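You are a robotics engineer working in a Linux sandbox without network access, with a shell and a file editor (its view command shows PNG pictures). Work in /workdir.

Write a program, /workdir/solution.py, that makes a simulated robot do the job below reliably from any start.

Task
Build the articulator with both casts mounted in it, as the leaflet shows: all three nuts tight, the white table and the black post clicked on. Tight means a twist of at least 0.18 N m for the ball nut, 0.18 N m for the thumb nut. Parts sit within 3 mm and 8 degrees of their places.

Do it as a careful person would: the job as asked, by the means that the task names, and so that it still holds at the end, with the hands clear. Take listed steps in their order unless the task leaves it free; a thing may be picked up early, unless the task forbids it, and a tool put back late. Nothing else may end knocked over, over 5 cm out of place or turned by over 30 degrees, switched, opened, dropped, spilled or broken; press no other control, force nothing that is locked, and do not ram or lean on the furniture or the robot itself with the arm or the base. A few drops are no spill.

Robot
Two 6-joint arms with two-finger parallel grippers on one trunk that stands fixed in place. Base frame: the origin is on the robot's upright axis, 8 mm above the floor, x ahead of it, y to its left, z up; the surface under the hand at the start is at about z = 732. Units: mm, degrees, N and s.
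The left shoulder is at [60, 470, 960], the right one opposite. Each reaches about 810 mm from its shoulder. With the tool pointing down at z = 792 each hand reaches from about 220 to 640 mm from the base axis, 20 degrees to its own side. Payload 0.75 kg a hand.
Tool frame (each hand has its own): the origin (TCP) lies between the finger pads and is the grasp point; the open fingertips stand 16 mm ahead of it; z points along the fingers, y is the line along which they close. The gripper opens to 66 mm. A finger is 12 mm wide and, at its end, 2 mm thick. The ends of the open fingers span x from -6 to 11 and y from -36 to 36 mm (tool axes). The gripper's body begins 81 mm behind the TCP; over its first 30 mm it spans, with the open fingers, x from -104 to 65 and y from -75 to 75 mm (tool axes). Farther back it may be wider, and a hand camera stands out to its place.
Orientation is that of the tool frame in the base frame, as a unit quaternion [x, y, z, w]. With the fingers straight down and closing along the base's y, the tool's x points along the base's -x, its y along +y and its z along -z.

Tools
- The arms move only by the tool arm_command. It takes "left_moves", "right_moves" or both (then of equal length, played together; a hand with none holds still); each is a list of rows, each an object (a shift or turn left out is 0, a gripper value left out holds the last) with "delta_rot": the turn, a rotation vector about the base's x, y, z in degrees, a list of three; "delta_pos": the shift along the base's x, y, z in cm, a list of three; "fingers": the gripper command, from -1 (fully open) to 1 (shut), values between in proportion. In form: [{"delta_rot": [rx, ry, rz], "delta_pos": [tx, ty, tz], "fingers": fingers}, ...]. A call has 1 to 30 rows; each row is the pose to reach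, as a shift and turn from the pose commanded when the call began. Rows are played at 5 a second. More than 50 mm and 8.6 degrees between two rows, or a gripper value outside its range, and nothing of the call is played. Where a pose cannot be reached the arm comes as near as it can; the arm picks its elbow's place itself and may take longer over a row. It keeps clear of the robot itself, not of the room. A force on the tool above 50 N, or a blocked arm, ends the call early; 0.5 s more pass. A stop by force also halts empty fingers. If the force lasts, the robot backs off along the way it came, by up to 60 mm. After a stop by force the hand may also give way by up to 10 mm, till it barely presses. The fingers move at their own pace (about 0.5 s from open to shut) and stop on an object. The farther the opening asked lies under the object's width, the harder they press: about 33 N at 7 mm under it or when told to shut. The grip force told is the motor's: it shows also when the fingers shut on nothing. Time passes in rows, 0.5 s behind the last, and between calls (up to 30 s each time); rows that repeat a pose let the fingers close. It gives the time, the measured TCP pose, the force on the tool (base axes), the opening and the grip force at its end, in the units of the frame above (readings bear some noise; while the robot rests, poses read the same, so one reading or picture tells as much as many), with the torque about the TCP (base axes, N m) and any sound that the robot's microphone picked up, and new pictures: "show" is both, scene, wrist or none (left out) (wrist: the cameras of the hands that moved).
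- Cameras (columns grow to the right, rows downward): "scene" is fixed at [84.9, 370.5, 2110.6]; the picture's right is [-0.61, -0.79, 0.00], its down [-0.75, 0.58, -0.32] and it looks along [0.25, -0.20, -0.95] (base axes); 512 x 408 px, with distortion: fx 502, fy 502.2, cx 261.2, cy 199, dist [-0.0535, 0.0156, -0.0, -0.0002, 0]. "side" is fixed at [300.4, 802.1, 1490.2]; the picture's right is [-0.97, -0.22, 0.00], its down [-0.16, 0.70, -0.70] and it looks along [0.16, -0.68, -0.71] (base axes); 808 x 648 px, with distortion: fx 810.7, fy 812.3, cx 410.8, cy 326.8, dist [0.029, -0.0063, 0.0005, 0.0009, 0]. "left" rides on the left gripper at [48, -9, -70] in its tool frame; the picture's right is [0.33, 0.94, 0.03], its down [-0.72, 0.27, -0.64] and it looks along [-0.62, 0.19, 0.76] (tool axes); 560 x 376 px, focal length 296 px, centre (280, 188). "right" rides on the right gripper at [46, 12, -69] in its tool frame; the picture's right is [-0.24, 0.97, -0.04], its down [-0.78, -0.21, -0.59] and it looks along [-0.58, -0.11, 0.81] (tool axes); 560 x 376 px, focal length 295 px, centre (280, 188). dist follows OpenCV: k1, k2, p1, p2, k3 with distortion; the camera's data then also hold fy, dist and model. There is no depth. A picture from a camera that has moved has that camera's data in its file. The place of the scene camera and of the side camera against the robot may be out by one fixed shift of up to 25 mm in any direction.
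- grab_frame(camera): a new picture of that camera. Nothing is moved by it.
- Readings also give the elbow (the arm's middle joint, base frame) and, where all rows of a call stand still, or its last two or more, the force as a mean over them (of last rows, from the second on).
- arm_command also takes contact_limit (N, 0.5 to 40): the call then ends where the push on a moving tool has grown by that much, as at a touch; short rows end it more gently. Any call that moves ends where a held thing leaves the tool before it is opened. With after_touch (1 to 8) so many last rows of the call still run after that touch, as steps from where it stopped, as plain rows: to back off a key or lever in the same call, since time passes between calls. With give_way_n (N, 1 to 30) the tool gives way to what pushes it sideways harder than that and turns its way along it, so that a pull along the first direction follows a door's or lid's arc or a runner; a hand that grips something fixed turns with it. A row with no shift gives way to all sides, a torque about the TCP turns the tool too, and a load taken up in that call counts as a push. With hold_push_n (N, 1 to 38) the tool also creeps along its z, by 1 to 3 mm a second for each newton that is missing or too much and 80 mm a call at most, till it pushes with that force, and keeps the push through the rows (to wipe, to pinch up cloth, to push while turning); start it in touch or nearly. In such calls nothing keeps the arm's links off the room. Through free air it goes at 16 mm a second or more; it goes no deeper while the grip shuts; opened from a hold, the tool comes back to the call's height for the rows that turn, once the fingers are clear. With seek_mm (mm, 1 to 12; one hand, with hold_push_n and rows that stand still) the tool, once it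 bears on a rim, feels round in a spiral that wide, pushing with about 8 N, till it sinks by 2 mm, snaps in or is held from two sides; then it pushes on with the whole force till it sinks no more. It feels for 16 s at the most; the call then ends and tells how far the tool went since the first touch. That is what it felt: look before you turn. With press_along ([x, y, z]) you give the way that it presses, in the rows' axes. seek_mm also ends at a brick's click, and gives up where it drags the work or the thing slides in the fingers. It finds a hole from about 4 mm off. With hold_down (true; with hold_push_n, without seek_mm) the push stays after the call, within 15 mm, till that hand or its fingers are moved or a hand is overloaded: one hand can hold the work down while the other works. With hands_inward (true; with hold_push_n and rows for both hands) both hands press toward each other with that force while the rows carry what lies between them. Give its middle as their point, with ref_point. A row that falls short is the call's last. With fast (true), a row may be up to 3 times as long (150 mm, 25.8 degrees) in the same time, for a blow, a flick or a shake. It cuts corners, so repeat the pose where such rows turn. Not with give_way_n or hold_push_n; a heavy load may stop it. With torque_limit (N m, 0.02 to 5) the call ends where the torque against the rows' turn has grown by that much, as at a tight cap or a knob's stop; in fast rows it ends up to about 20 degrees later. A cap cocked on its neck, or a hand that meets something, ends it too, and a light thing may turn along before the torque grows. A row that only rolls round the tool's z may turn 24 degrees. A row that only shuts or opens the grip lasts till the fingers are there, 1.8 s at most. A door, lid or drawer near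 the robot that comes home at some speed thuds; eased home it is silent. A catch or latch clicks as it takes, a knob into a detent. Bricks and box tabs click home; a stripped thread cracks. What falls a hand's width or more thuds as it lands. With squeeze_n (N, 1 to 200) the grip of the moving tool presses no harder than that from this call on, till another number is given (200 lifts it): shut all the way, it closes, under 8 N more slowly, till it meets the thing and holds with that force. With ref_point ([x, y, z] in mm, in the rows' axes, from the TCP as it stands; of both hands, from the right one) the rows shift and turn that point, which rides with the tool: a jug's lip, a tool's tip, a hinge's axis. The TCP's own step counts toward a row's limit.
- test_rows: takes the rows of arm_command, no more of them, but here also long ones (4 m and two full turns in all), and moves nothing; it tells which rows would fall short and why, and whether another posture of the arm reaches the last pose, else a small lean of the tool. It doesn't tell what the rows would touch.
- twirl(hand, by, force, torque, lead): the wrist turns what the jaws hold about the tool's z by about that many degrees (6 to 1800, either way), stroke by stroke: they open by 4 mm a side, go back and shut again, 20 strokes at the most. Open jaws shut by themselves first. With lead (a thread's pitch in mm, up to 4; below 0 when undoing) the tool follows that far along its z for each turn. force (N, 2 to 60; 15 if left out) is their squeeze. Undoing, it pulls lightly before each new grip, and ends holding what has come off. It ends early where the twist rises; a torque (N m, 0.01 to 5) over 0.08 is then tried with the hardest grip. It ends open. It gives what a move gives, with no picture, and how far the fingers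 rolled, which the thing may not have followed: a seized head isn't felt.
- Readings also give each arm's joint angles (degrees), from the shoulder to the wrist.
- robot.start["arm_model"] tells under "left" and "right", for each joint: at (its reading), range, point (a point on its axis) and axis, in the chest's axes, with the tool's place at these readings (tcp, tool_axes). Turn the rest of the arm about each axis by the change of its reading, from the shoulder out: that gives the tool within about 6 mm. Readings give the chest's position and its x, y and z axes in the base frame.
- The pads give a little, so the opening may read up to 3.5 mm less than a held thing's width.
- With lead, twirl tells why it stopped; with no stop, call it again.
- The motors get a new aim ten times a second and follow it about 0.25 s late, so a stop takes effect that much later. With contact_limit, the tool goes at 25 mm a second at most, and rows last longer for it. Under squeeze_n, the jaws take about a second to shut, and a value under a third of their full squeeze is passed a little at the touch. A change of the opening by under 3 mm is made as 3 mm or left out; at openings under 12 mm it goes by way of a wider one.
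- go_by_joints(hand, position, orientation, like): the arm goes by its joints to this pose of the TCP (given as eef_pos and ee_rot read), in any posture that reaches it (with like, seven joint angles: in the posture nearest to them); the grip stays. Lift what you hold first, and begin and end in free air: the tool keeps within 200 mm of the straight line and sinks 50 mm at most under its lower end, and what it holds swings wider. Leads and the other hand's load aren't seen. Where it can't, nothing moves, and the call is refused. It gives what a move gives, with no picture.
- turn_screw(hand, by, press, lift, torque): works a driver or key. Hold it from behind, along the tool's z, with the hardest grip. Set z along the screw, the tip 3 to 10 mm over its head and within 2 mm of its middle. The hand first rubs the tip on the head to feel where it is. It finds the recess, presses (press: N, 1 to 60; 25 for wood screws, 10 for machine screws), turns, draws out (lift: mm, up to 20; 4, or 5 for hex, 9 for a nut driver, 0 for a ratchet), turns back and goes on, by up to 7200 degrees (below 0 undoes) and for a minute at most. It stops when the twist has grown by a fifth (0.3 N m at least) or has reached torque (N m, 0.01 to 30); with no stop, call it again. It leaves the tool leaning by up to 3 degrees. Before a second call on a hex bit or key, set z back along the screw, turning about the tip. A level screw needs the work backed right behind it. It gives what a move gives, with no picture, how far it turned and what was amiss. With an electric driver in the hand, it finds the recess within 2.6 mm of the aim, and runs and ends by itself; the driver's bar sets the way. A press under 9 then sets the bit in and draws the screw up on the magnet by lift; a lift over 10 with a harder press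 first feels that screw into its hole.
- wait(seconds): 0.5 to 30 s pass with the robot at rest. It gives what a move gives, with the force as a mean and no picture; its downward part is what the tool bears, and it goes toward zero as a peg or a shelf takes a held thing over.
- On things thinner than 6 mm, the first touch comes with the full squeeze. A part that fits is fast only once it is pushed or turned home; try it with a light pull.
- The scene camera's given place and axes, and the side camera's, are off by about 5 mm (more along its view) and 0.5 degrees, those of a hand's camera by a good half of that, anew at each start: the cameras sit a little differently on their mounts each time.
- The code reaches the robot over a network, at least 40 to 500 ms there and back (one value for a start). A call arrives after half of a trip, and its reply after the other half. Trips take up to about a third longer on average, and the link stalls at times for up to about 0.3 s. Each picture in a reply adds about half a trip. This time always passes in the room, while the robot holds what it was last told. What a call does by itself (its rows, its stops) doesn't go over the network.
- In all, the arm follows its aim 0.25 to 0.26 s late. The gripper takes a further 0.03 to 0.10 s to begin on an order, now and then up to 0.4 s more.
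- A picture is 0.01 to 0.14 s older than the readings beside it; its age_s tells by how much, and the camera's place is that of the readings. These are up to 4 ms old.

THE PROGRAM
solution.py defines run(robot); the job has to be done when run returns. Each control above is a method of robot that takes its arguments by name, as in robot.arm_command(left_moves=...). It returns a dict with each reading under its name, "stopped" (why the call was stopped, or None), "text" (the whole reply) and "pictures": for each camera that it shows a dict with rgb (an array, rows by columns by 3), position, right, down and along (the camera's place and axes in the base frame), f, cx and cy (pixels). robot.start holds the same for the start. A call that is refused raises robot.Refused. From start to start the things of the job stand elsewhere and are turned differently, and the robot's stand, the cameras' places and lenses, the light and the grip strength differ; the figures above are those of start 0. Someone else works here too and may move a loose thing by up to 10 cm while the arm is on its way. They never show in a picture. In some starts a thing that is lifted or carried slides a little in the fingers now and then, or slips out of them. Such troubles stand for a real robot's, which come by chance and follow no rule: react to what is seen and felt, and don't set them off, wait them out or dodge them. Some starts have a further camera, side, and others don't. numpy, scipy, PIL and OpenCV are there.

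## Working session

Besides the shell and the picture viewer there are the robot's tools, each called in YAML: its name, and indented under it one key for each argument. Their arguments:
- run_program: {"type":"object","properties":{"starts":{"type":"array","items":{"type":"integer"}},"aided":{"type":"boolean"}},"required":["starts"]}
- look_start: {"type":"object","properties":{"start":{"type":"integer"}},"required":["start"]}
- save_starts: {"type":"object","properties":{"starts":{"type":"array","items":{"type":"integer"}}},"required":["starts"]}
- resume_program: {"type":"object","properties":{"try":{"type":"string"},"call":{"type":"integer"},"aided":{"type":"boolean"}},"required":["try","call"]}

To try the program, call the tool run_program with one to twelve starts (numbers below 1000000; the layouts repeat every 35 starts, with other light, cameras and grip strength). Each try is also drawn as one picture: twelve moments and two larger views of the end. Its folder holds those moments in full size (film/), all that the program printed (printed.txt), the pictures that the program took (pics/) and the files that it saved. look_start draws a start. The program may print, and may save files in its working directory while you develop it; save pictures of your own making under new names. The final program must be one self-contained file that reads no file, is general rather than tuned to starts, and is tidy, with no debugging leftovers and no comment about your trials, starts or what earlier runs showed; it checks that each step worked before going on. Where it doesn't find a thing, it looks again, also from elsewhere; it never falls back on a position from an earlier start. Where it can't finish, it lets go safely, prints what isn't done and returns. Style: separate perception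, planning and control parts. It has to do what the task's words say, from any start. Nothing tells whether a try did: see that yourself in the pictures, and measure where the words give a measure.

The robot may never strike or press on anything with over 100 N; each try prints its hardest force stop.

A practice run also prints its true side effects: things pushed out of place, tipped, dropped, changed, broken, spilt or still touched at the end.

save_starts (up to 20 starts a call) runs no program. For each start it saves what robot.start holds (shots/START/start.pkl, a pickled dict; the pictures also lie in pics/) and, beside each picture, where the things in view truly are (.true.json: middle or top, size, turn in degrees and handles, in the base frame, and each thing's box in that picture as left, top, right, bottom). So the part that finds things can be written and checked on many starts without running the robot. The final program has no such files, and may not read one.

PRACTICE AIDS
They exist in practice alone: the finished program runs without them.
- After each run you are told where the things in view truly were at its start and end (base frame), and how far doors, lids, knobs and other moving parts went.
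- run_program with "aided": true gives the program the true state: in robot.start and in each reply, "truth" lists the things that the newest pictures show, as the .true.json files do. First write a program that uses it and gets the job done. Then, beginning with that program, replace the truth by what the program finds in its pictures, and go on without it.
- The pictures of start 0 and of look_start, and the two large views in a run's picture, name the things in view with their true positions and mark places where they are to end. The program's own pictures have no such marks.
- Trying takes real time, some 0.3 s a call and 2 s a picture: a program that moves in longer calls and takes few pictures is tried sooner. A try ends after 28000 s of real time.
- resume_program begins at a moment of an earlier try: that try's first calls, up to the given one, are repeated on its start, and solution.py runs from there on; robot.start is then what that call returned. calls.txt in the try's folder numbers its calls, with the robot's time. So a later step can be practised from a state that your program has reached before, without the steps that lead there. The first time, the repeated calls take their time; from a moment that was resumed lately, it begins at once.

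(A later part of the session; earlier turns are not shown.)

```bash
cd /workdir && cat src/9_skills.py | tail -n +421
```

```text
    @property
    def steps_left(self):
        return STEPS[len(self.mounted):]

    def seat(self, step):
        """Where a step's part has to go, lined up with the part that takes it."""
        seat = self.worker.planner.seat(step, self.frame.place())
        if step.guide is not FRAME:
            own = next(other for other in STEPS if other.kind is step.guide)
            seat[:2, 3] = carry(self.world.sized(self.world.part(step.guide).place()), np.subtract(step.seat, own.seat))[:2]
        return seat

    def fetch(self, part, place, sides=SHOULDER, step=None):
        """Takes a part so that it can be put at a place, by way of the bench if need be. Returns that last leg."""
        worker = self.worker
        for _ in range(4):
            leg = worker.planner.next_leg(part, place, sides, step)[0]
            if not leg.side:
                break
            worker.pick(worker.arms[leg.side], part, leg.grasp)
            if leg.place is place:
                return leg
            worker.put_down(worker.arms[leg.side], leg.place @ leg.twin)
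        raise Trouble(f"no hand can bring the {part.kind.name} to its place")

    def place_frame(self):
        """Moves the frame, unless the hands can build on it where it stands."""
        for _ in range(3):
            if close(self.site, self.frame.place(), 12, 8):
                return
            site = self.worker.planner.site(STEPS)
            self.site = self.frame.place() if site is None else site
            if site is not None:
                self.worker.put_down(self.worker.arms[self.fetch(self.frame, site).side], site)

    def started(self, part, step):
        """Whether a part is on its thread or its stud already."""
        return bool(step.fastening) and part.parent is self.frame and np.linalg.norm(self.misfit(part, step)[:2]) < 3

    def mount(self, part, step):
        """Does one step of the leaflet, or what is left of it after a setback."""
        worker, planner = self.worker, self.worker.planner
        started = self.started(part, step)
        if step.fastening == "screw":
            sides = planner.screwing_sides(step, self.frame.place(), planner.layout(part))
            if not sides:
                raise Trouble(f"no hand can turn the {part.kind.name} where the frame stands")
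            arm = worker.arms[min(sides, key=sides.get) if started else self.fetch(part, self.seat(step), sides, step).side]
            worker.screw(arm, part, lambda: self.seat(step), step)
            self.check(arm, part, step)
        elif not started:
            leg = self.fetch(part, self.seat(step), step=step)
            worker.insert(worker.arms[leg.side], lambda: self.seat(step) @ leg.twin, step)
            self.check(worker.arms[leg.side], part, step)
        if step.fastening == "click" and not part.clicked_on:
            self.check(worker.poke(part), part, step)
            if not part.clicked_on:
                raise Trouble(f"the {part.kind.name} has not clicked")

    def misfit(self, part, step):
        """How far a part's middle is from its place along the frame's axes, and by how much it is turned."""
        miss, centre = invert(self.worker.planner.seat(step, np.eye(4))) @ part.local, self.world.scale * part.shape.centre
        yaw = heading(miss[:3, 0])
        return (*(carry(miss, centre) - rot_z(yaw * (part.kind.period < 360)) @ centre),
                wrap(yaw, part.kind.period) if part.kind.period else 0.0, angle_between(miss[:3, 2], UP))

    def sits_right(self, part, step, arm=None):
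        """Whether a part is seen on its seat, from where an arm is or else from elsewhere. None if it does not show."""
        worker, before, evidence = self.worker, self.world.belief.snapshot(), 0.0
        views = worker.planner.viewpoints(part.place()[:3, 3], worker.NEAR)[:2]
        for side, tool in [(arm.side, None), *views] if arm else views:
            self.world.belief.restore(before)
            if tool is not None:
                worker.fly(worker.arms[side], tool, FULL_OPENING)
            if not worker.look_at_work(worker.arms[side]):
                worker.search(self.frame)
                before = self.world.belief.snapshot()
            evidence, misfit = worker.look(worker.arms[side], part), self.misfit(part, step)
            distance = np.linalg.norm(misfit[:2] if step.fastening == "click" else misfit[:3])
            if part.clicked_on or evidence > 0 and distance < 2.8 and np.linalg.norm(misfit[3:]) < 6.5:
                return True
        if evidence < 0:
            part.lose()
        return False if evidence else None

    def check(self, arm, part, step):
        if not self.sits_right(part, step, arm):
            raise Trouble(f"the {part.kind.name} does not sit right")

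    def last_step_undone(self):
        last = STEPS[len(self.mounted) - 1]
        return bool(self.mounted) and not last.fastening and self.sits_right(self.mounted[-1], last) is False

    def advance(self):
        """Does the next step of the leaflet. After a setback, it first makes sure of where things are."""
        if not self.frame.known:
            self.worker.search(self.frame)
        if not self.mounted:
            self.place_frame()
        step = self.steps_left[0]
        loose = [part for part in self.world.kit if part.kind is step.kind and part not in self.mounted]
        part = min(loose, key=lambda part: np.linalg.norm((part.place() - self.seat(step))[:3, 3]))
        threaded = step.fastening == "screw" and self.started(part, step)
        if not part.known or self.attempt in (2, 4) and not threaded and not part.clicked_on:
            self.worker.search(part)
        if self.attempt and part.parent is not self.frame and self.last_step_undone():
            self.mounted.pop()
        else:
            self.mount(part, step)
            self.mounted.append(part)

    def persist(self, action):
        """Tries an action till it comes off, and brings the hands to order after each failure."""
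        failures = []
        for self.attempt in range(self.ATTEMPTS):
            try:
                if self.worker.planner:
                    self.worker.planner.setbacks = failures
                if self.attempt:
                    self.worker.recover()
                return action()
            except Trouble as trouble:
                print(f"Setback: {trouble}.")
                failures += [arm.tool for arm in self.worker.arms.values()]
                self.setbacks += 1
        raise Trouble("too many setbacks in one step")

    def build(self):
        if not self.worker.planner:
            self.persist(self.worker.survey)
            self.persist(self.worker.take_stock)
        while self.steps_left:
            if self.setbacks > self.PATIENCE:
                raise Trouble("too many setbacks")
            self.persist(self.advance)


def run(robot):
    job = Job(robot)
    try:
        job.build()
        print("The articulator is built.")
    except Trouble as trouble:
        print(f"Giving up: {trouble}. Not done: {', '.join(step.kind.name for step in job.steps_left)}.")
    try:
        job.persist(job.worker.clear_hands)
    except Trouble:
        print("Not done: the hands are not clear.")
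```

```bash
cd /workdir && cat src/8_control.py
```

```text
# ======================================================================================
# Control
# ======================================================================================

class Trouble(Exception):
    """A step did not come off as it should."""


STROKE = 165.0  # the tool rolls from minus this to this while it turns a nut
THREAD_PITCH = 1.0


class Arm:
    """Drives one arm. Its joints are soft and stick, so each aim leads its joint by a learnt angle."""

    LINK_WEIGHTS = (7.8, 7.4, 8.3)  # N: upper arm, forearm, hand
    SAG = np.array([0.0, 0.145, 0.105, 0.65, 0.35, 0.0])  # degrees for each N m of the arm's own weight
    SOFTNESS = np.array([0.29, 0.29, 0.19, 1.3, 0.62, 1.44])  # degrees for each N m of a load
    STICTION = np.array([0.15, 0.6, 0.18, 0.14, 0.18, 0.19])  # degrees
    LIFT = np.array([0.0, -0.2, 0.0, 0.0, 0.0, 0.0])  # degrees: the shoulder rubs harder on its way up
    NEGLIGIBLE = np.array([0.012, 0.03, 0.02, 0.04, 0.04, 0.12])  # degrees
    ASTRAY = spread(12.0, 2.5)  # a tool that ends farther off than this is blocked, or a row fell short

    def __init__(self, robot, hand):
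        self.robot, self.hand, self.side, self.partner = robot, hand, hand.side, None
        self.joints = joint_reading(robot.start, self.side)
        self.ways = np.zeros(6)
        self.burden, self.pace, self.clicked = 0.0, 1.0, False
        self.learnt = {way: np.zeros(6) for way in (-1, 1)}
        self.aim = self.joints + self.lead(self.joints, self.ways)
        self.take_reply(robot.start)

    @property
    def tool(self):
        self.hand.take_posture(self.joints, self.ways, self.opening)
        return self.hand.tool.place()

    @property
    def twist(self):
        """The torque against tightening, in N m."""
        return self.reply[f"{self.side}_torque"][2]

    def take_reply(self, reply):
        joints = joint_reading(reply, self.side)
        self.ways = np.where(np.abs(joints - self.joints) > 0.2, np.sign(joints - self.joints), self.ways)
        self.reply, self.joints, self.opening = reply, joints, reply[f"{self.side}_gripper_width"]
        self.hand.take_posture(self.joints, self.ways, self.opening)

    def weight_torques(self, joints):
        tool, points, axes = chain(self.side, joints)
        centres = (points[1] + points[2]) / 2, (points[2] + points[3]) / 2, carry(tool, np.array([-5.0, 0, -105.0]))
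        torques = np.zeros(6)
        for weight, centre, count in zip(self.LINK_WEIGHTS, centres, (2, 3, 6)):
            torques[:count] -= weight * np.cross(axes, centre - points)[:count, 2] / 1000
        return torques

    def learnt_lead(self, ways):
        return ((1 + ways) * self.learnt[1] + (1 - ways) * self.learnt[-1]) / 2

    def lead(self, joints, ways):
        """How far the aim has to lie from the joints to turn them these ways, or to leave them at rest."""
        weight = self.weight_torques(joints)
        return (ways * (self.STICTION + 0.06 * np.abs(weight)) - self.SAG * weight + self.LIFT + self.learnt_lead(ways)
                - self.burden * self.give(joints, FINGERTIP))

    def give(self, joints, point):
        """How far the joints yield to each newton that bears down on a point which rides with the tool."""
        tool, points, axes = chain(self.side, joints)
        return -self.SOFTNESS * np.cross(axes, carry(tool, point) - points)[:, 2] / 1000

    def thrust(self, joints, force, point):
        """The lead with which the joints push such a point straight down."""
        return self.lead(joints, np.array([0, 1, 1, 0, 0, 0]) * min(1.0, force / 5)) + force * self.give(joints, point)

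    def slack_aim(self):
        """The aim with which the arm stays where it is and presses on nothing. A stop leaves it so."""
        return self.joints - self.SAG * self.weight_torques(self.joints)

    def rows_between(self, first, last, speed):
        step = to_twist(invert(forward(self.side, first)) @ forward(self.side, last))
        turn = max(np.degrees(np.linalg.norm(step[3:])), abs(last[5] - first[5]))
        count = int(max(np.linalg.norm(step[:3]) / 49, turn / 8.5) / speed) + 1
        if count == 1:
            return [last]
        aims = np.linspace(first, last, count + 1 + count // 8)
        return [row for pair in zip(aims, aims[1:]) for row in self.rows_between(*pair, speed)]

    def play(self, aims, opening=None, **options):
        """Sends the aims, with as many rows between them as the robot's limits ask for."""
        speed = 2.5 if options.get("fast") else self.pace
        rows = [row for pair in zip([self.aim, *aims], aims) for row in self.rows_between(*pair, speed)]
        grip = {} if opening is None else {"fingers": float(np.clip(1 - 2 * opening / FULL_OPENING, -1, 1))}
        show = options.pop("show", "none")
        while rows:
            batch, rows = rows[:30], rows[30:]
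            origin = forward(self.side, self.aim)
            moves = [dict(delta_pos=((tool[:3, 3] - origin[:3, 3]) / 10).tolist(),
                          delta_rot=np.degrees(to_twist(pose(tool[:3, :3] @ origin[:3, :3].T))[3:]).tolist(), **grip)
                     for tool in (forward(self.side, aim) for aim in batch)]
            try:
                reply = self.robot.arm_command(**{f"{self.side}_moves": moves}, show="none" if rows else show, **options)
            except self.robot.Refused as refusal:
                raise Trouble(f"a move was refused: {refusal}") from refusal
            self.clicked |= any(sound in reply["text"].partition("heard")[2] for sound in ("snap", "click"))
            for arm in (self, self.partner):
                arm.take_reply(reply)
                if reply["stopped"]:
                    arm.aim = arm.slack_aim()
            if reply["stopped"]:
                return False
            self.aim = batch[-1]
        return True

    def follow(self, path, free=True, rest=2, **options):
        """Takes the joints along a path. In free air, it learns the lead from where they end."""
        start, aims = self.joints, []
        for before, joints in zip([start, *path], path):
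            ways = np.sign(joints - before) * (np.abs(joints - before) > self.NEGLIGIBLE)
            aims.append(joints + self.lead(joints, ways))
        if not self.play(aims + aims[-1:] * rest, **options):
            raise Trouble(f"the {self.side} arm was stopped: {self.reply['stopped']}")
        if not free or not rest:
            return
        lag = path[-1] - self.joints
        if self.error(lag + self.learnt_lead(ways)) < 1:
            for way, learnt in self.learnt.items():
                learnt += np.where(ways == way, 0.25, 0.08 * np.abs(ways)) * lag
            return
        self.start_afresh()
        self.follow(path[-1:], False, rest, **options)
        if self.error(path[-1] - self.joints) > 1.4:
            self.start_afresh()
            raise Trouble(f"something is in the way of the {self.side} hand")

    def error(self, lag):
        """How far off a lag of the joints puts the tool, as a share of what can be expected at the most."""
        off = invert(forward(self.side, self.joints)) @ forward(self.side, self.joints + lag)
        return np.linalg.norm(to_twist(off) / self.ASTRAY)

    def start_afresh(self):
        """Forgets the learnt leads, and twitches till friction stops the call, which sets the aim to where the arm is."""
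        self.learnt = {way: np.zeros(6) for way in (-1, 1)}
        self.play([self.aim + (0, -0.3, -0.6, 0, 0.6, 0), self.aim] * 3, contact_limit=0.5)

    def joints_for(self, tool):
        joints = self.hand.joints_near(tool)
        if np.linalg.norm(self.hand.tool_at(joints)[:3, 3] - tool[:3, 3]) > 40:
            raise Trouble(f"the {self.side} arm cannot reach that far")
        return joints

    def line(self, goal, step):
        start = self.tool
        twist = to_twist(invert(start) @ goal)
        count = int(max(np.linalg.norm(twist[:3]) / step, np.degrees(np.linalg.norm(twist[3:])) / 7.5)) + 1
        return [self.joints_for(start @ from_twist(twist * k / count)) for k in range(1, count + 1)]

    def move(self, goal, step=20.0, **options):
        """Takes the tool along a straight line."""
        self.follow(self.line(goal, step), **options)

    def miss(self, goal, point):
        """How far a point that rides with the tool is from where it should be."""
        return carry(self.tool, point) - carry(goal, point)

    def settle(self, goal, point, tolerance, tries=6):
        """Brings a point that rides with the tool right over its place."""
        for _ in range(tries):
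            miss = self.miss(goal, point)
            if np.linalg.norm(miss[:2]) < tolerance and abs(miss[2]) < 0.5 + 2 * tolerance:
                break
            self.move(goal)

    def shot(self):
        """A picture from where the arm rests."""
        if self.side not in (self.reply.get("pictures") or {}):
            self.play([self.aim], show="wrist")
        return Shot(self.side, View(self.reply["pictures"][self.side]), self.joints, self.ways, self.opening)

    def grip(self, opening, **options):
        return self.play([self.aim] * 2, opening, **options)

    def relax(self):
        """Stops pressing, but does not turn back."""
        self.burden, self.pace, self.clicked = 0.0, 1.0, False
        self.play([np.append((self.joints + self.lead(self.joints, np.zeros(6)))[:5], self.aim[5])] * 2)

    def lift(self, height, pace):
        """Lifts a load that is to be carried at a share of the full pace, and learns its weight from the arm's sag."""
        goal, self.pace = shift(z=height) @ self.tool, pace
        self.move(goal, 8, free=False, show="wrist")
        each = (forward(self.side, self.joints + self.give(self.joints, FINGERTIP)) - forward(self.side, self.joints))[2, 3]
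        self.burden = np.clip((self.miss(goal, FINGERTIP)[2] + 1.0) / each, 0, 2 / pace)

    def wiggle(self, point):
        """Rubs a point that rides with the tool round in a small spiral, pushing lightly, so that a hole finds its peg."""
        about, tool = pose(None, carry(self.tool, point)), self.tool
        path = [about @ pose(rot_z(1.5 * np.sin(phase / 35)), rot_z(phase) @ (0.8 + phase / 450, 0, -5)) @ invert(about) @ tool
                for phase in range(0, 1080, 40)]
        self.follow([self.joints_for(tool) for tool in path], free=False, rest=0)

    def press(self, force, point=FINGERTIP):
        return self.play([self.joints + self.thrust(self.joints, force, point)] * 3)

    def tug(self):
        """Pulls lightly upward. Tells whether what the hand holds is fast."""
        height = self.tool[2, 3]
        self.move(shift(z=8) @ self.tool, 4, free=False)
        return self.tool[2, 3] < height + 4

    def spin(self, start, angles, force, point, **options):
        """Turns the tool from a posture about the line through the wrist and a point, and pushes that point down."""
        tool, points, _ = chain(self.side, start)
        wrist, axis = pose(None, points[3]), unit(carry(tool, point) - points[3])
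        path = [inverse(self.side, wrist @ from_twist([0, 0, 0, *np.radians(angle) * axis]) @ invert(wrist) @ tool)
                for angle in angles]
        return self.play([joints + self.thrust(joints, force, point) for joints in path], **options)

    def upright_at(self, point, roll):
        """The tool pose that has the nut pad at a point, with the last joint at an angle."""
        yaw = heading(point - SHOULDER[self.side]) - roll - self.hand.arm.misreading[5]
        rotation = pointing_down(yaw, np.degrees(NUT_PAD[0] / (WRIST_TO_TOOL + NUT_PAD[2])))
        return pose(rotation, point - rotation @ NUT_PAD)
```

```bash
cd /workdir && cat src/5_world.py && cat dev/ed.py
```

```text
def tool_reading(reply, side):
    return pose(Rotation.from_quat(reply[f"{side}_ee_rot"]).as_matrix(), reply[f"{side}_eef_pos"])


def joint_reading(reply, side):
    """The joint angles, which are told to a tenth of a degree only, refined by the tool's told position."""
    joints = np.delete(np.array(reply[f"{side}_joint angles"], float), 2)
    if side == "left":
        joints *= (-1, 1, 1, -1, 1, -1)
    tool, points, axes = chain(side, joints)
    slopes = np.radians(np.cross(axes, tool[:3, 3] - points).T)
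    return joints + slopes.T @ np.linalg.solve(slopes @ slopes.T + 10 * np.eye(3), reply[f"{side}_eef_pos"] - tool[:3, 3])


def camera_reading(picture):
    left, _, right = np.linalg.svd(np.array([picture["right"], picture["down"], picture["along"]], float).T)
    return pose(left @ right, picture["position"])


class Part(Link):
    """A thing of the job, with its believed place."""

    def __init__(self, belief, kind):
        super().__init__(belief, None, np.eye(4), np.zeros(6))
        self.kind, self.shape, self.clicked_on = kind, kind.shape, False

    @property
    def known(self):
        return self.parent.known if isinstance(self.parent, Part) else self.parent is not None

    def lose(self):
        """From now on its place is unknown. It keeps the one where it was last."""
        self.local, self.parent = self.place(), None


@dataclass
class Shot:
    """A hand camera's picture with the posture it was taken in."""

    side: str
    view: View
    joints: np.ndarray
    ways: np.ndarray
    opening: float


class Hand:
    """Where one gripper and its camera truly are."""

    SLOP = spread(0.3, 0.07)

    def __init__(self, belief, side, start):
        self.belief, self.side = belief, side
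        self.arm = ArmLink(belief, side)
        self.tool = Link(belief, self.arm, np.eye(4), self.SLOP)
        mount = invert(tool_reading(start, side)) @ camera_reading(start["pictures"][side])
        self.camera = Link(belief, self.tool, mount, spread((2.5, 2.5, 4.0), 0.3))
        self.opening, self.bench_colour = FULL_OPENING, None

    def take_posture(self, joints, ways, opening):
        moved = np.abs((joints - self.arm.joints) / (20, 20, 30, 40, 40, 120)).sum()
        if moved:
            self.belief.fade(self.tool, 0.95 * np.exp(-moved), self.SLOP)
        self.arm.joints, self.arm.ways, self.opening = joints, ways, opening

    def joints_for(self, tool):
        """The joint readings at which the tool truly has this pose."""
        stand = self.arm.stand.place() @ pose(None, -SHOULDER[self.side])
        return inverse(self.side, invert(stand) @ tool @ invert(self.tool.local)) - self.arm.misreading

    def span(self, tool):
        """The way from the shoulder to the wrist."""
        return tool[:3, 3] - WRIST_TO_TOOL * tool[:3, 2] - self.arm.stand.local[:3, 3]

    def joints_near(self, tool, reach=602.0):
        """Like joints_for, but drawn in to a reach and kept off the joints' stops."""
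        x, y, z = self.span(tool)
        inward = max(0.0, 1 - np.sqrt(reach ** 2 - z ** 2) / np.hypot(x, y))
        return np.clip(self.joints_for(shift(-inward * x, -inward * y) @ tool), *JOINT_STOPS)

    def tool_at(self, joints):
        return self.arm.stand.place() @ pose(None, -SHOULDER[self.side]) @ forward(self.side, joints + self.arm.misreading)

    def finger_screens(self):
        return [(shape, invert(self.camera.local) @ shift(y=side * self.opening / 2), 0.7)
                for side, shape in FINGERS.items()]


KIT = (FRAME, RED_PLATE, YELLOW_CAST, WAX, ARM, STAND, PIN, BLACK_PLATE, BLUE_CAST, CROSS_BAR, BALL_NUT, BALL_NUT,
       TABLE, THUMB_NUT, POST, COLUMN, COLUMN)  # the most striking first


class World:
    """What is known of the bench, the parts and the hands."""

    def __init__(self, start):
        self.belief = Belief()
        self.random = np.random.default_rng(0)
        self.hands = {side: Hand(self.belief, side, start) for side in SHOULDER}
        self.bench = Link(self.belief, None, shift(z=738.0), spread((0, 0, 9.0), 0))
        self.kit = [Part(self.belief, kind) for kind in KIT]

    @property
    def parts(self):
        """The parts whose place is known."""
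        return [part for part in self.kit if part.known]

    def part(self, kind):
        return next(part for part in self.kit if part.kind is kind)

    def riders(self, base):
        return [part for part in self.kit if part.parent is base]

    def load(self, side):
        """The part that a hand holds, if any."""
        return next(iter(self.riders(self.hands[side].tool)), None)

    @property
    def scale(self):
        return self.belief.scale

    @property
    def bench_height(self):
        return self.bench.local[2, 3]

    def sized(self, place):
        return place @ np.diag([self.scale] * 3 + [1.0])

    def recall(self, shot):
        """Puts the hand that took a shot back into that posture, and returns it."""
        hand = self.hands[shot.side]
        hand.take_posture(shot.joints, shot.ways, shot.opening)
        return hand

    def absorb(self, camera, link, fit, centre, radius, blur=0.0009):
        """Corrects the belief by a fit, allowing for edges that show a little off their true place."""
        place, slopes = self.belief.appearance(camera, link)
        if not isinstance(link, Part):
            slopes[:, 0] = 0
        ray = centre - invert(place)[:3, 3]
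        blur = blur * np.linalg.norm(ray)
        floor = block_diag(blur ** 2 * (np.eye(3) + np.outer(ray, ray) / radius ** 2), (1.5 * blur / radius) ** 2 * np.eye(3))
        about = adjoint(pose(None, centre))
        damping = np.linalg.inv(np.eye(6) + fit.information @ about @ floor @ about.T)
        self.belief.correct(slopes, damping @ fit.information, damping @ fit.pull)

    def see_fingers(self, shot):
        """Finds the camera's seat on the hand from the fingers in its picture."""
        hand = self.recall(shot)
        both = Shape([Solid(solid.corners + (0, side * shot.opening / 2, 0), outline=solid.outline)
                      for side, shape in FINGERS.items() for solid in shape.solids])
        place, slopes = self.belief.relation(hand.camera, hand.tool)
        fit = fit_shape(shot.view, both, place, self.belief.doubt(slopes), 1.0, [], self.random)
        if fit and fit.quality > 0.55:
            self.absorb(hand.camera, hand.tool, fit, np.zeros(3), shot.opening / 2)
        return fit

    def screens(self, hand, part):
        back = invert(hand.camera.place())
        middle = carry(back @ part.place(), part.shape.centre)
        screens = hand.finger_screens()
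        for other in self.parts:
            place = back @ self.sized(other.place())
            aside = np.linalg.norm(np.cross(carry(place, other.shape.centre), unit(middle)))
            if other is not part and aside < other.shape.radius + part.shape.radius:
                screens.append((other.shape, place, -0.3))
        return screens

    def match(self, shot, part, slack=spread(0.3, 0.3)):
        """Fits a part to a shot near its believed place, without changing the belief."""
        hand = self.recall(shot)
        place, slopes = self.belief.appearance(hand.camera, part)
        middle = carry(place, part.shape.centre)
        if middle[2] < 30 or not shot.view.contains(shot.view.project(middle), -part.shape.radius * 250 / middle[2]):
            return None
        covariance = self.belief.doubt(slopes) + np.diag(slack ** 2)
        return fit_shape(shot.view, part.shape, place, covariance, self.scale, self.screens(hand, part), self.random)

    def likeness(self, shot, part, place):
        """How much more of a part's colours there is inside its outline than around it."""
        hand, view, (patch, tints) = self.hands[shot.side], shot.view, part.kind.look(part.place())
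        inside = view.silhouette(patch, self.sized(place))
        around = cv2.dilate(inside, np.ones((9, 9))) - cv2.dilate(inside, np.ones((3, 3)))
        screens = [screen[:2] for screen in self.screens(hand, part) if screen[0] is not STAND.shape]
        tint, shares = view.tint(tints, hand.bench_colour), []
        for mask, behind in ((inside, carry(self.sized(place), patch.corners)), (around, None)):
            shown = (mask > 0) & (sum(view.silhouette(*screen, behind) for screen in screens) == 0)
            shares.append(tint[shown].sum() / max(shown.sum(), 0.3 * mask.sum(), 1))
        return shares[0] - shares[1]

    def see(self, shot, part, least_share=0.3, least_likeness=None):
        """Corrects the belief by what a shot shows of a part.

        Returns the evidence that the part is there: negative if it is missing, 0 if it cannot show."""
        fit = self.match(shot, part)
        if fit is None or fit.share < least_share:
            return 0.0
        mirrors_bench = part.kind in (COLUMN, PIN) and not upright(part.place())
        evidence = fit.quality - (0.24 if mirrors_bench else 0.36)
        if least_likeness is not None and (part.kind is not PIN or mirrors_bench):
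            likeness = self.likeness(shot, part, fit.place) - least_likeness / (1 + mirrors_bench)
            evidence = min(evidence, likeness) if min(evidence, likeness) < 0 else evidence + 0.3 * likeness
        if evidence > 0:
            radius = self.scale * np.ptp(part.shape.corners[:, 0]) / 2
            self.absorb(self.hands[shot.side].camera, part, fit, self.scale * part.shape.centre, radius,
                        0.004 if part.kind is STAND else 0.0009)
        return fit.share * evidence

    def prominence(self, shot, part):
        hand = self.recall(shot)
        place = invert(hand.camera.place()) @ part.place()
        return Contour(shot.view, part.shape, place, self.scale, self.screens(hand, part)).weights.sum()

    def leeway(self, part):
        """How far a part may have moved unnoticed, along and about the axes of a place in it."""
        centre = self.scale * part.shape.centre
        if part.parent is self.bench:
            return spread((5.0, 5.0, 0), (0, 0, 6.0)), pose(part.local[:3, :3].T, centre)
        if isinstance(part.parent, Part):
            return spread(2.5, 4.0), pose(None, centre)
        return spread((2.5, 0.3, 2.5), (3.0, 6.0, 2.0)), invert(part.local) @ pose(None, FINGERTIP)

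    def watch(self, shot, part):
        """Like see, for a part with all that is on it. It follows one that was pushed a little, or slid or swung in the fingers."""
        members = sorted([part, *self.riders(part)], key=lambda member: -self.prominence(shot, member))[:7]
        least = (0.3, 0.1) if part.parent is self.bench and part.kind is not FRAME else (0.1, None)
        swings = (15, -15, 30, -30, 45, -45, 60, -60) if part.parent is self.recall(shot).tool and part.shape.radius > 25 else ()
        before, best, pads = self.belief.snapshot(), None, pose(None, FINGERTIP - 4 * UP)
        for share, swing in [(0.0, 0), (0.3, 0), (1.0, 0)] + [(1.0, swing) for swing in swings]:
            if swing and best[0] > 0.17:
                break
            part.local = pads @ pose(rot_y(swing)) @ invert(pads) @ part.local
            deviations, about = self.leeway(part)
            self.belief.loosen(part, share * deviations, about)
            evidence = sum(self.see(shot, member, *least * (member is part)) for member in members)
            if not best or evidence > (1 + 0.16 * share) * max(best[0], 0) + (0.05 if swing else 0.015):
                best = evidence, self.belief.snapshot()
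            self.belief.restore(before)
        self.belief.restore(best[1])
        return best[0]
def sub(fn,*pairs):
    fn='/workdir/src/'+fn if '/' not in fn else fn
    s=open(fn).read()
    for a,b in pairs:
        assert s.count(a)==1,(fn,a,s.count(a)); s=s.replace(a,b)
    open(fn,'w').write(s)
def between(fn,a,b,new):
    fn='/workdir/src/'+fn; s=open(fn).read(); i=s.index(a); j=s.index(b,i+1) if b else len(s); open(fn,'w').write(s[:i]+new+s[j:])
```

```bash
cd /workdir && cat src/7_plan.py
```

```text
# ======================================================================================
# Planning
# ======================================================================================

@dataclass
class Step:
    """A line of the leaflet: a part goes to its seat, which it meets `entry` mm before it is down."""

    kind: Kind
    seat: tuple  # in the frame's axes
    entry: float
    fastening: str = ""
    guide: Kind = FRAME  # the part that it has to be lined up with


STEPS = (Step(COLUMN, (-53.4, 54.4, 15.3), 85.0), Step(COLUMN, (53.4, 54.4, 15.3), 85.0),
         Step(CROSS_BAR, (0.0, 54.4, 80.3), 19.0),
         Step(BALL_NUT, (-53.4, 54.4, 90.8), 8.0, "screw"), Step(BALL_NUT, (53.4, 54.4, 90.8), 8.0, "screw"),
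         Step(BLACK_PLATE, (0.0, 0.0, 14.5), 6.0), Step(TABLE, (0.0, -54.6, 14.5), 7.0, "click"),
         Step(YELLOW_CAST, (0.0, 0.0, 24.5), 6.0), Step(WAX, (0.0, 0.0, 56.8), 5.0), Step(BLUE_CAST, (0.0, 0.0, 63.8), 5.0),
         Step(RED_PLATE, (0.0, 0.0, 99.4), 7.0, guide=BLUE_CAST), Step(ARM, (0.0, 0.0, 109.2), 20.0, guide=RED_PLATE),
         Step(THUMB_NUT, (0.0, 0.0, 119.0), 9.0, "screw", ARM), Step(POST, (0.0, 54.4, 122.0), 9.0, "click", ARM),
         Step(PIN, (0.0, -54.4, 28.3), 94.5, guide=ARM))


@dataclass
class Hold:
    """How an upright part is taken."""

    lines: list  # along which the fingers can close, the best first: the width, x, y and the tool's yaw
    tips: float  # how far up its sides the fingertips are
    top: float  # where the sides end
    tilts: tuple = (0,)
    squeeze: float = 200.0
    lift: float = 30.0  # straight up, to get it clear
    pace: float = 0.6  # the share of an empty hand's pace at which it is carried


def all_round(width):
    return [(width, 0, 0, yaw) for yaw in range(0, 180, 15)]


def arch_lines(width):
    return [(width, 0, 0.5, 0), (width + 11.5, 11.5, 0.5, -32), (width + 11.5, -11.5, 0.5, 32)]


SLANTS = (0, -5, 5, -10, 10, -14, 14, -18, 18, -24, 24, -30, 30, -36, 36)
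HOLDS = {FRAME: Hold([(59.8, 0, 0, yaw) for yaw in (90, 70, 110)] + [(41.8, 0, -33, 90)], 3.0, 13.3, pace=0.27),
         COLUMN: Hold(all_round(19.4), 45.0, 65.0),
         CROSS_BAR: Hold([(21.4, x, 0, 0) for x in (0, -19, 19, -30, 30)], 1.5, 9.6, SLANTS),
         BALL_NUT: Hold(all_round(25.0), 2.0, 9.3),
         BLACK_PLATE: Hold(all_round(52.0), 2.0, 9.6),
         TABLE: Hold(all_round(29.0), 3.0, 12.5),
         YELLOW_CAST: Hold(arch_lines(47.8), 12.0, 22.3, SLANTS[:9]),
         WAX: Hold(arch_lines(46.0), 1.0, 8.6, SLANTS[:7], squeeze=12.0),
         BLUE_CAST: Hold(arch_lines(47.4), 14.0, 25.0, SLANTS[:9]),
         RED_PLATE: Hold(all_round(52.0), 2.0, 9.2),
         ARM: Hold([(27.0, 0, y, 90) for y in (22, 5, -12)] + [(25.4, x, 54.4, 0) for x in (-27, 27)], 1.5, 9.6, SLANTS[:9]),
         THUMB_NUT: Hold(all_round(25.0), 5.0, 14.4),
         POST: Hold(all_round(13.2), 14.0, 26.6),
         PIN: Hold(all_round(14.0), 98.0, 109.0, lift=55.0)}
LEANS = (0, -8, 8, -15, 15, -22, 22, -30, 30, 38, 45, 49)
NUT_PAD = np.array([2.2, 0.0, 17.0])  # the point of the fingertips that lies on the axis of a nut

JOINT_RANGE = np.array([[-110, -45, 27, -125, 18, -168], [110, 68, 168, 125, 123, 168]])
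JOINT_EASE = np.array([[-90, -30, 45, -70, 35, -150], [90, 60, 150, 70, 110, 150]])
OTHER = {"left": "right", "right": "left"}
RELAY_COST = 12.0  # of putting a part down on the way and taking it anew
CRUISES = ((40, 595), (85, 590), (125, 585), (160, 575), (195, 565), (230, 540), (270, 520))  # height, farthest reach
BACK_ROW = 590.0  # tall things may stand farther ahead than this
HEAVING_REACH = 525.0  # with its hand farther out than this, a shoulder may be too weak to raise the frame
SOLE = np.array([spot for spot in level_grid(np.array(FRAME.shape.bounds)[:, :2], 6.0).reshape(-1, 3) + 5 * UP
                 if any(solid.distance(spot[None]) < 2 for solid in FRAME.shape.solids)])


def strain(joints):
    """A cost that grows toward the joints' stops, the stretched elbow and the straight wrist."""
    beyond = np.maximum(*[(joints - ease) / (limit - ease) for ease, limit in zip(JOINT_EASE, JOINT_RANGE)]).clip(0)
    return np.where(beyond < 1, 3 * beyond ** 2, np.inf).sum(axis=-1)


def tremor(joints, step):
    """A cost on a stretched arm, whose hand shakes, for a step that builds on the loose stack of casts."""
    return ((58 - joints[..., 2]).clip(0) / 5) ** 2 * bool(step and step.guide is not FRAME)


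@cache
def gripper_balls(opening):
    """Balls that fill the fingers, the gripper's body, its two cameras and the wrist: x, y, z and radius."""
    balls = [(0, y, -103, 27) for y in range(-57, 58, 19)] + [(0, 0, z, 45) for z in (-135, -165, -200)]
    balls += [(47, y, -78, 20) for y in (-10, 10)] + [(35, 0, -102, 27), (-82, 0, -108, 32)]
    balls += [(-42, y, -108, 28) for y in (-16, 16)]
    for z in (16, 14, 11, 7, 2, -4, -11, -19, -28, -37, -46, -57, -68, -78):
        back, front, inner, outer = (np.interp(-z, (-17, 16, 45, 80), edge) for edge in
                                     ((-1.8, -12, -21, -26), (8.2, 14, 25, 14), (0.1, 3.2, 6, 8), (1.7, 16, 31, 25)))
        radius = min((outer - inner) / 2, 6.0)
        balls += [(x, side * (opening / 2 + y), z, radius) for x in np.linspace(back + radius, front - radius, 4)
                  for y in {inner + radius, outer - radius} for side in (-1, 1)]
    return np.array(balls, float)


@dataclass
class Grasp:
    tool: np.ndarray  # in the part's axes
    width: float
    cost: float

    @property
    def opening(self):
        return min(round(self.width) + 15, FULL_OPENING)


@cache
def upright_grasps(kind, scale):
    """The ways to take an upright part, leaning about the line that the fingers close along or tilting across it."""
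    hold, result = HOLDS[kind], []
    for (width, *spot, yaw), flip, lean, tilt in product(hold.lines, (0, 180), LEANS, hold.tilts):
        rotation, slant = pointing_down(yaw + flip, lean) @ rot_x(tilt), abs(np.sin(np.radians(tilt)))
        tips = hold.tips + 5 * abs(rotation[2, 0]) + np.clip(hold.top - 3 - hold.tips - slant * width / 2, 0, 20 * slant)
        depth = max(0.0, min(6.0, (hold.top - tips) / 2))
        tip = scale * np.array([*spot, tips]) - depth * rotation[:, 2] * (1, 1, 0) / rotation[2, 2]
        grasp = Grasp(pose(rotation, tip - rotation @ FINGERTIP), scale * width,
                      (lean / 26) ** 2 + (tilt / 8) ** 2 + np.abs(np.subtract((width, *spot), hold.lines[0][:3])) @ (0.6, 0.05, 0.05))
        body = gripper_balls(grasp.opening)
        body = body[body[:, 2] < -30]
        if min((solid.distance(carry(grasp.tool, body[:, :3])) - body[:, 3]).min() for solid in kind.shape.solids) > 3:
            result.append(grasp)
    return result


@dataclass
class Leg:
    """One hand takes a part and puts it at a place, turned there to one of its twins."""

    cost: float = np.inf
    side: str = None
    grasp: Grasp = None
    place: np.ndarray = None
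    twin: np.ndarray = None


class Obstacles:
    """What a hand has to keep clear of, with the parts at given places."""

    def __init__(self, bench, layout, solids=()):
        self.bench, self.solids, self.known = bench, [*bench.solids, *solids], {}
        self.bodies = [(part.shape, invert(bench.world.sized(place))) for part, place in layout.items()]

    def gaps(self, points, radii, far):
        """How far balls stay from each of the obstacles that are near them."""
        heights = np.where(radii > 8, self.bench.read(self.bench.broad_heights, points), self.bench.read(self.bench.heights, points))
        gaps = [(points[:, 2] - radii - heights - self.bench.world.bench_height).min()]
        gaps += [(solid.distance(points) - radii).min() for solid in self.solids]
        for shape, back in self.bodies:
            local = carry(back, points)
            near = np.all((local > shape.bounds[0] - far - radii[:, None]) & (local < shape.bounds[1] + far + radii[:, None]), axis=1)
            if near.any():
                gaps.append(min((solid.distance(local[near]) - radii[near]).min() for solid in shape.solids))
        return np.array(gaps)

    def crowding(self, tool, opening):
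        """A cost that grows as a hand nears something at a pose or on its way back out of it."""
        key = np.rint(tool * (100, 100, 100, 1)).astype(int).tobytes(), opening
            balls = gripper_balls(opening)
            points, large = carry(tool, balls[:, :3]), balls[:, 3] > 8
            way_out = [points[large] - back * tool[:3, 2] for back in (28, 55)]
            gaps = self.gaps(np.vstack([points + 3 * UP, *way_out]), np.append(balls[:, 3], [balls[large, 3]] * 2), 12)
            self.known[key] = np.inf if gaps.min() < -9 else np.sum((5 - gaps).clip(0) ** 2 / 3 + (12 - gaps).clip(0) / 16)


class Planner:
    """Chooses grasps, relays, the place to build at and the ways through the air."""

    def __init__(self, world, bench):
        self.world, self.bench = world, bench
        self.setbacks = []  # the tool poses at which the present step has gone wrong

    def layout(self, without=None):
        return {part: part.place() for part in self.world.parts if part is not without}

    # ---- Grasps ----

    def grasps(self, kind, place):
        """The ways to take a part that lies at a place."""
        if not upright(place):
            return self.odd_grasps(kind, place)
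        return upright_grasps(kind, round(self.world.scale, 2))

    def odd_grasps(self, kind, place):
        """The ways to take a part that lies on its side or on its head: across its main body."""
        body = kind.shape.body
        corners = self.world.scale * body.corners
        above = self.world.scale * (body.centre - kind.shape.corners) @ place[2, :3]
        along = heading(place[:3, 2] if abs(place[2, 2]) < (0.8 if kind.period else 0.95) else place[:3, 0])
        turns, result = range(0, 360, 15 if abs(place[2, 2]) > 0.95 and not kind.period else 90), []
        for turn, tilt, lean in product(turns, SLANTS[:11], LEANS):
            rotation = place[:3, :3].T @ pointing_down(along + turn, lean) @ rot_x(tilt)
            width, askew = np.ptp(corners @ rotation[:, 1]), wrap(angle_between(rotation[:, 1], UP), 90)
            if width < FULL_OPENING - 6 and abs(askew) < max(12, abs(tilt) + 1):
                depth = np.clip((above.max() - 1.5 - 5 * abs(np.sin(np.radians(lean)))) / np.cos(np.radians(lean)), 2.5, 5.0)
                tool = pose(rotation, self.world.scale * body.centre - rotation @ (FINGERTIP - depth * UP))
                result.append(Grasp(tool, width, (lean / 45) ** 2 + (tilt / 10) ** 2 + (askew / 8) ** 2))
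        return result

    def wariness(self, tools):
        """A cost on tool poses like those at which the step has gone wrong, so that it is tried in another way."""
        return sum(5 * np.exp(-np.sum((tools - other)[..., :3, :3] ** 2, axis=(-2, -1)) / 0.3
                              - np.sum((tools - other)[..., :2, 3] ** 2, axis=-1) / 30 ** 2) for other in self.setbacks)

    def leg(self, part, start, place, obstacles, sides=SHOULDER, step=None):
        """The best way to take a part from one place to another in one go."""
        grasps = self.grasps(part.kind, start)
        if step and (step.fastening == "screw" or step.kind is POST):
            grasps = [grasp for grasp in grasps if grasp.tool[2, 2] < -0.999]
        tools, turns = np.array([grasp.tool for grasp in grasps]).reshape(-1, 4, 4), twins(part.kind)
        own = np.array([grasp.cost for grasp in grasps]) * (5 if part.kind is PIN else 2 if step else 1)
        picks, puts, best = start @ tools, (place @ turns)[:, None] @ tools, Leg()
        own = own + self.wariness(picks) + self.wariness(puts)
        for side in sides:
            hand = self.world.hands[side]
            costs = own + strain(hand.joints_for(picks)) + np.where(puts[..., 2, 2] < -0.64, 0, np.inf)
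            if part.kind is FRAME:
                hands = (self.drag(side, start) @ picks @ shift(z=-110))[:, :2, 3]
                costs += ((np.linalg.norm(hands - SHOULDER[side][:2], axis=1) - HEAVING_REACH).clip(0) / 9) ** 2
            some = np.nonzero(costs < np.inf)
            down, up = (hand.joints_for(shift(z=rise) @ puts[some]) for rise in (0, step.entry + 10 if step else 10))
            costs[some] += np.maximum(strain(down), strain(up)) + tremor(down, step)
            for turn, index in zip(*np.unravel_index(np.argsort(costs, axis=None), costs.shape)):
                cost, grasp = costs[turn, index], grasps[index]
                if cost >= best.cost - 1.5:
                    break
                cost += obstacles.crowding(picks[index], grasp.opening)
                if cost < best.cost:
                    cost += obstacles.crowding(puts[turn, index], round(grasp.width) + 6)
                if cost < best.cost:
                    best = Leg(cost, side, grasp, place, turns[turn])
        return best

    def drag(self, side, start):
        """The slide over bare bench that brings the frame from a place to where a hand can lift it."""
        room, inward = self.bench.room(self.layout(self.world.part(FRAME))), (SHOULDER[side] - start[:3, 3]) * (1, 1, 0)
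        slides = np.array([[length * rot_z(yaw) @ unit(inward) for length in range(0, 130, 5)] for yaw in range(-60, 61, 10)])
        margins = self.bench.read(room, slides[:, :, None] + carry(self.world.sized(start), SOLE)).min(axis=2)
        free = np.minimum.accumulate(margins, axis=1) >= np.clip(margins[0, 0], 4, 10)
        return shift(*min([np.zeros(3), *slides[free]],
                          key=lambda slide: max(np.linalg.norm(inward - slide), HEAVING_REACH - 10) + 0.2 * np.linalg.norm(slide)))

    def relay_spots(self, part, layout):
        """Bare spots of the bench that lie well for both hands or for one."""
        spots, room = self.bench.spots, self.bench.room(layout) - np.hypot(*part.shape.corners[:, :2].T).max()
        reaches = [np.abs(np.linalg.norm(spots[..., :2] - shoulder[:2], axis=-1) - 470) for shoulder in SHOULDER.values()]
        costs, result = np.where(room > 10, 1.5 * (65 - room).clip(0), np.inf), []
        for reach in [np.maximum(*reaches)] * 4 + [reach + 0.2 * np.maximum(*reaches) for reach in reaches] * 2:
            cell = np.unravel_index(np.argmin(costs + reach), costs.shape)
            if costs[cell] < np.inf:
                result.append(spots[cell] + self.world.bench_height * UP)
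                costs[np.linalg.norm(spots - spots[cell], axis=-1) < 55] = np.inf
        return result

    def way(self, part, start, seat, obstacles, sides, step, spots, relays=2):
        """The first leg of the best way to a seat with so many relays at most, and that way's whole cost."""
        first = self.leg(part, start, seat, obstacles, sides, step) if upright(start) or part.kind is PIN else Leg()
        least = first.cost
        for (released, settled, drawback), spot in product(self.stops(part, start, relays), spots):
            if least < RELAY_COST * (1 if upright(settled) else 2) + drawback + 4:
                break
            leg = self.leg(part, start, resting(part.shape, released, spot, self.world.scale), obstacles)
            cost = leg.cost + RELAY_COST + drawback
            if cost < least:
                place = resting(part.shape, settled, spot, self.world.scale)
                cost += self.way(part, place, seat, obstacles, sides, step, [spot], 0 if upright(settled) else 1)[1]
            if cost < least:
                first, least = leg, cost
        return first, least

    @staticmethod
    def stops(part, start, relays):
        """How a part can be put down on its way: its posture as it is let go and as it then settles, and a cost."""
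        yaws, stops = range(0, part.kind.period or 1, 30), []
        if relays and start[2, 2] > -0.8 and part.kind is not PIN:
            stops += [(rot_z(yaw), rot_z(yaw), 0) for yaw in yaws]
        if relays > 1 and not upright(start):
            brink = np.degrees(np.arctan2(*np.ptp(part.shape.body.corners, axis=0)[1:])) - 20  # from where it falls upright
            stops += [(rot_z(yaw) @ rot_x(-brink), rot_z(yaw), 6) for yaw in range(0, 360, 45) if brink > 30]
            stops += [(rot_z(yaw) @ rot_x(-90), rot_z(yaw) @ rot_x(-90), 0) for yaw in range(0, 360, 45)]
        return stops

    def next_leg(self, part, seat, sides=SHOULDER, step=None):
        layout = self.layout(part)
        return self.way(part, part.place(), seat, Obstacles(self.bench, layout), sides, step, self.relay_spots(part, layout))

    def fits(self, side, place):
        """Whether a hand can put what it holds at a place."""
        part, hand = self.world.load(side), self.world.hands[side]
        tool = place @ invert(part.local)
        reached = np.abs(hand.joints_near(tool) - hand.joints_for(tool)).max() < 0.1
        return reached and Obstacles(self.bench, self.layout(part)).crowding(tool, round(hand.opening) + 3) < 35

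    def way_out(self, part):
        """How far a part in a hand has to go straight up to be clear of whatever it may be stuck on or in."""
        over_frame = invert(self.world.part(FRAME).place()) @ part.place()
        return max([20.0] + [step.seat[2] + step.entry + 12 - over_frame[2, 3] for step in STEPS
                             if step.kind is part.kind and np.linalg.norm(over_frame[:2, 3] - step.seat[:2]) < 12])

    def put_away(self, side):
        """A place on the bare bench where a hand can stand what it holds, or else lay it."""
        part, hand = self.world.load(side), self.world.hands[side]
        layout, rotation = self.layout(part), part.place()[:3, :3]
        lying = Rotation.align_vectors([rotation[:, 2] * (1, 1, 0) + 1e-6], [rotation[:, 2]])[0].as_matrix() @ rotation
        obstacles, best = Obstacles(self.bench, layout), (np.inf, None)
        postures = ((np.inf if part.kind is PIN else 0, np.eye(3)), (100, lying), (200, rotation))
        for (drawback, posture), spot, yaw in product(postures, self.relay_spots(part, layout), range(0, 360, 30)):
            place = resting(part.shape, rot_z(yaw) @ posture, spot, self.world.scale)
            tool = place @ invert(part.local)
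            cost = strain(hand.joints_for(tool)) + drawback
            if cost < best[0] and tool[2, 2] < -0.55:
                best = min(best, (cost + obstacles.crowding(tool, round(hand.opening) + 9), place), key=lambda way: way[0])
        return best[1]

    # ---- Pressing ----

    def poke(self, sides, point, obstacles, lean_cost):
        """The cost, hand and tool pose with which shut fingertips press best on a point."""
        yaws, leans = np.array(list(product(range(0, 360, 15), (0, -8, 8, -16, 16, -24, 24, -32, 32)))).T
        tools = np.array([pose(rotation, point + 5 * abs(rotation[2, 0]) * UP - rotation @ FINGERTIP)
                          for rotation in map(pointing_down, yaws, leans)])
        best = np.inf, None, None
        for side in sides:
            costs = lean_cost * (leans / 16) ** 2 + strain(self.world.hands[side].joints_for(tools))
            for index in np.argsort(costs):
                if costs[index] >= best[0] - 1.0:
                    break
                cost = costs[index] + obstacles.crowding(tools[index], 0)
                best = min(best, (cost, side, tools[index]), key=lambda way: way[0])
        return best

    def sweep(self, side, seat):
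        """The room that a hand and its forearm take up while they turn a nut."""
        x, y, z = seat[:3, 3]
        joints = chain(side, inverse(side, pose(pointing_down(0), (x, y, z + 25))))[1]
        forearm = Solid(*[ring(60, joint[2] + rise, *joint[:2], 8) for joint in joints[2:4] for rise in (-55, 55)])
        return [forearm, drum(95, z + 65, z + 170, x, y, 12), drum(122, z + 100, z + 190, x, y, 12)]

    def brace(self, side, frame, seat, layout):
        """How the other hand holds the frame down while this one turns a nut."""
        point = carry(self.world.sized(frame), np.array([0.0, -36.0, 13.3]))
        return self.poke([OTHER[side]], point, Obstacles(self.bench, layout, self.sweep(side, seat)), 0.3)

    def screwing_sides(self, step, frame, layout):
        """The hands that can turn a step's nut, each with its cost."""
        seat, costs = self.seat(step, frame), {}
        for side, hand in self.world.hands.items():
            outward = pointing_down(heading(seat[:3, 3] - SHOULDER[side]))
            joints = hand.joints_for(pose(outward, seat[:3, 3] + 45 * UP))
            cost = 4 * strain(joints)
            if cost < np.inf and step.kind is BALL_NUT:
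                cost += self.brace(side, frame, seat, layout)[0]
            if cost < 20:
                costs[side] = cost + tremor(joints, step)
        return {side: cost for side, cost in costs.items() if cost < min(costs.values()) + 5}

    # ---- The place to build at ----

    def seat(self, step, frame):
        return frame @ shift(*self.world.scale * np.array(step.seat))

    def building_cost(self, frame, steps, limit, rough):
        """What the steps would cost with the frame at a place, counted only up to a limit.

        A rough count takes every relay to be easy."""
        base = self.world.part(FRAME)
        layout = {part: frame @ part.local if part.parent is base else part.place() for part in self.world.parts}
        layout[base], total = frame, 0.0
        loose = [part for part in layout if part.parent is self.world.bench]
        for step in steps:
            seat = self.seat(step, frame)
            sides = self.screwing_sides(step, frame, layout) if step.fastening == "screw" else dict.fromkeys(SHOULDER, 0)
            part = next(part for part in loose if part.kind is step.kind)
            start, obstacles = layout.pop(part), Obstacles(self.bench, layout)
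            cost = self.leg(part, start, seat, obstacles, sides, step).cost if upright(start) else np.inf
            if cost > RELAY_COST + 4 and rough:
                cost = min(cost, RELAY_COST + 4 + self.leg(part, shift(z=60) @ seat, seat, obstacles, sides, step).cost)
            elif cost > RELAY_COST + 4:
                cost = min(200, self.way(part, start, seat, obstacles, sides, step, self.relay_spots(part, layout))[1])
            total += cost + min(sides.values(), default=np.inf)
            if total >= limit:
                return np.inf
            loose.remove(part)
            layout[part] = seat
        return total

    def site(self, steps):
        """Where the frame should stand for the steps that are left, or None if it stands well."""
        frame = self.world.part(FRAME)
        layout = self.layout(frame)
        room, spots = self.bench.room(layout), self.bench.spots[::4, ::4].reshape(-1, 3) + self.world.bench_height * UP
        spots = spots[(spots[:, 0] < 560) & (np.abs(spots[:, 1]) < 330) & (self.bench.read(room, spots) > 35)]
        nuts = np.array([step.seat for step in STEPS if step.fastening == "screw"])
        options = []
        for yaw in range(0, 360, 15):
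            margin = self.bench.read(room, spots[:, None] + self.world.scale * SOLE @ rot_z(yaw).T).min(axis=1)
            reaches = np.array([np.linalg.norm((spots[:, None] + nuts @ rot_z(yaw).T - shoulder)[..., :2], axis=-1)
                                for shoulder in SHOULDER.values()])
            costs = 3 * (reaches.min(axis=0).max(axis=1) - 525).clip(0) + reaches[..., -1].max(axis=0).clip(545)
            costs += np.where(margin > 8, 1.5 * (35 - margin).clip(0), np.inf)
            for _ in range(3):
                options.append((costs.min(), pose(rot_z(yaw), spots[costs.argmin()])))
                costs[np.linalg.norm(spots - spots[costs.argmin()], axis=1) < 50] = np.inf
        obstacles = Obstacles(self.bench, layout)
        ranked = [(self.building_cost(frame.place(), steps, np.inf, True), 0.0, None)]
        for guess, place in sorted(options, key=lambda option: option[0]):
            limit = min(option[0] for option in ranked) + 25
            if guess == np.inf or len(ranked) > 24 and limit < np.inf:
                break
            moving = RELAY_COST + min(self.leg(frame, frame.place(), place, obstacles).cost,
                                      2 * RELAY_COST + self.leg(frame, place, place, obstacles).cost)
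            ranked.append((moving + (self.building_cost(place, steps, limit - moving, True) if moving < limit else 0), moving, place))
        best, least = None, np.inf
        for rough, moving, place in sorted(ranked, key=lambda option: option[0])[:8]:
            if rough < least - 12:
                cost = moving + self.building_cost(frame.place() if place is None else place, steps, least - moving, False)
                if cost < least:
                    best, least = place, cost
        return best

    # ---- Ways through the air ----

    def flight(self, side, start, goal, solids=()):
        """The postures that take a hand up, across above all that is in the way, and down."""
        hand, load, balls = self.world.hands[side], self.world.load(side), gripper_balls(FULL_OPENING)
        if load:
            corners = carry(self.world.sized(load.local), load.shape.points[::max(1, len(load.shape.points) // 80)])
            balls = np.vstack([balls, np.column_stack([corners, np.full(len(corners), 4.0)])])
        obstacles = Obstacles(self.bench, self.layout(load), solids)

        def lifted(tool, share, cruise, reach):
            rise = max(0.0, self.world.bench_height + cruise - (carry(tool, balls[:, :3])[:, 2] - balls[:, 3]).min())
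            reach += np.clip(np.linalg.norm(hand.span(tool)) - reach, 0, 602 - reach) * (1 - share ** 2)
            return hand.joints_near(shift(z=share * rise) @ tool, reach)

        best = -np.inf, None
        for cruise, reach in CRUISES[0 if load else 1:]:
            up, down = ([lifted(tool, share, cruise, reach) for share in (0.3, 0.65, 1.0)] for tool in (start, goal))
            count = int(np.abs((down[-1] - up[-1]) / (4.5, 6, 8, 8, 8, 8)).max()) + 2
            across = [lifted(hand.tool_at(joints), 1.0, cruise, reach) for joints in np.linspace(up[-1], down[-1], count)]
            gap = min(obstacles.gaps(carry(hand.tool_at(joints), balls[:, :3]), balls[:, 3], 25).min() for joints in across)
            if gap > best[0]:
                best = gap, [*up, *across[1:-1], *down[::-1], hand.joints_near(goal)]
            if gap > 22:
                break
        path = best[1]
        return [joints for joints, after in zip(path, path[1:]) if np.abs(after - joints).max() > 0.3] + path[-1:]

    def viewpoints(self, target, distances):
        """Three hands and tool poses whose cameras see the bench around a point from different sides."""
        obstacles, options, chosen = Obstacles(self.bench, self.layout()), [], []
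        free = [side for side in SHOULDER if not self.world.load(side)]
        for side, yaw, lean, distance in product(free, range(0, 360, 30), (-30, -15, 0, 15), distances):
            hand, rotation = self.world.hands[side], pointing_down(yaw, lean)
            eye = hand.camera.local[:3, 3]
            sight = rotation @ unit(FINGERTIP + (20, 0, 0) - eye)
            tool = pose(rotation, target - distance * sight - rotation @ eye)
            cost = strain(hand.joints_for(tool)) + ((lean + 12) / 25) ** 2 + distance / 60
            if cost < np.inf and tool[0, 3] < BACK_ROW and obstacles.crowding(shift(z=-25) @ tool, FULL_OPENING) < 1:
                options.append((cost, side, tool))
        while options and len(chosen) < 3:
            _, side, tool = min(options, key=lambda option: option[0])
            chosen.append((side, tool))
            options = [(cost + 2 * (other != side) + 6 * max(0, view[:3, 0] @ tool[:3, 0]), other, view)
                       for cost, other, view in options]
        return sorted(chosen, key=lambda choice: choice[0])
```

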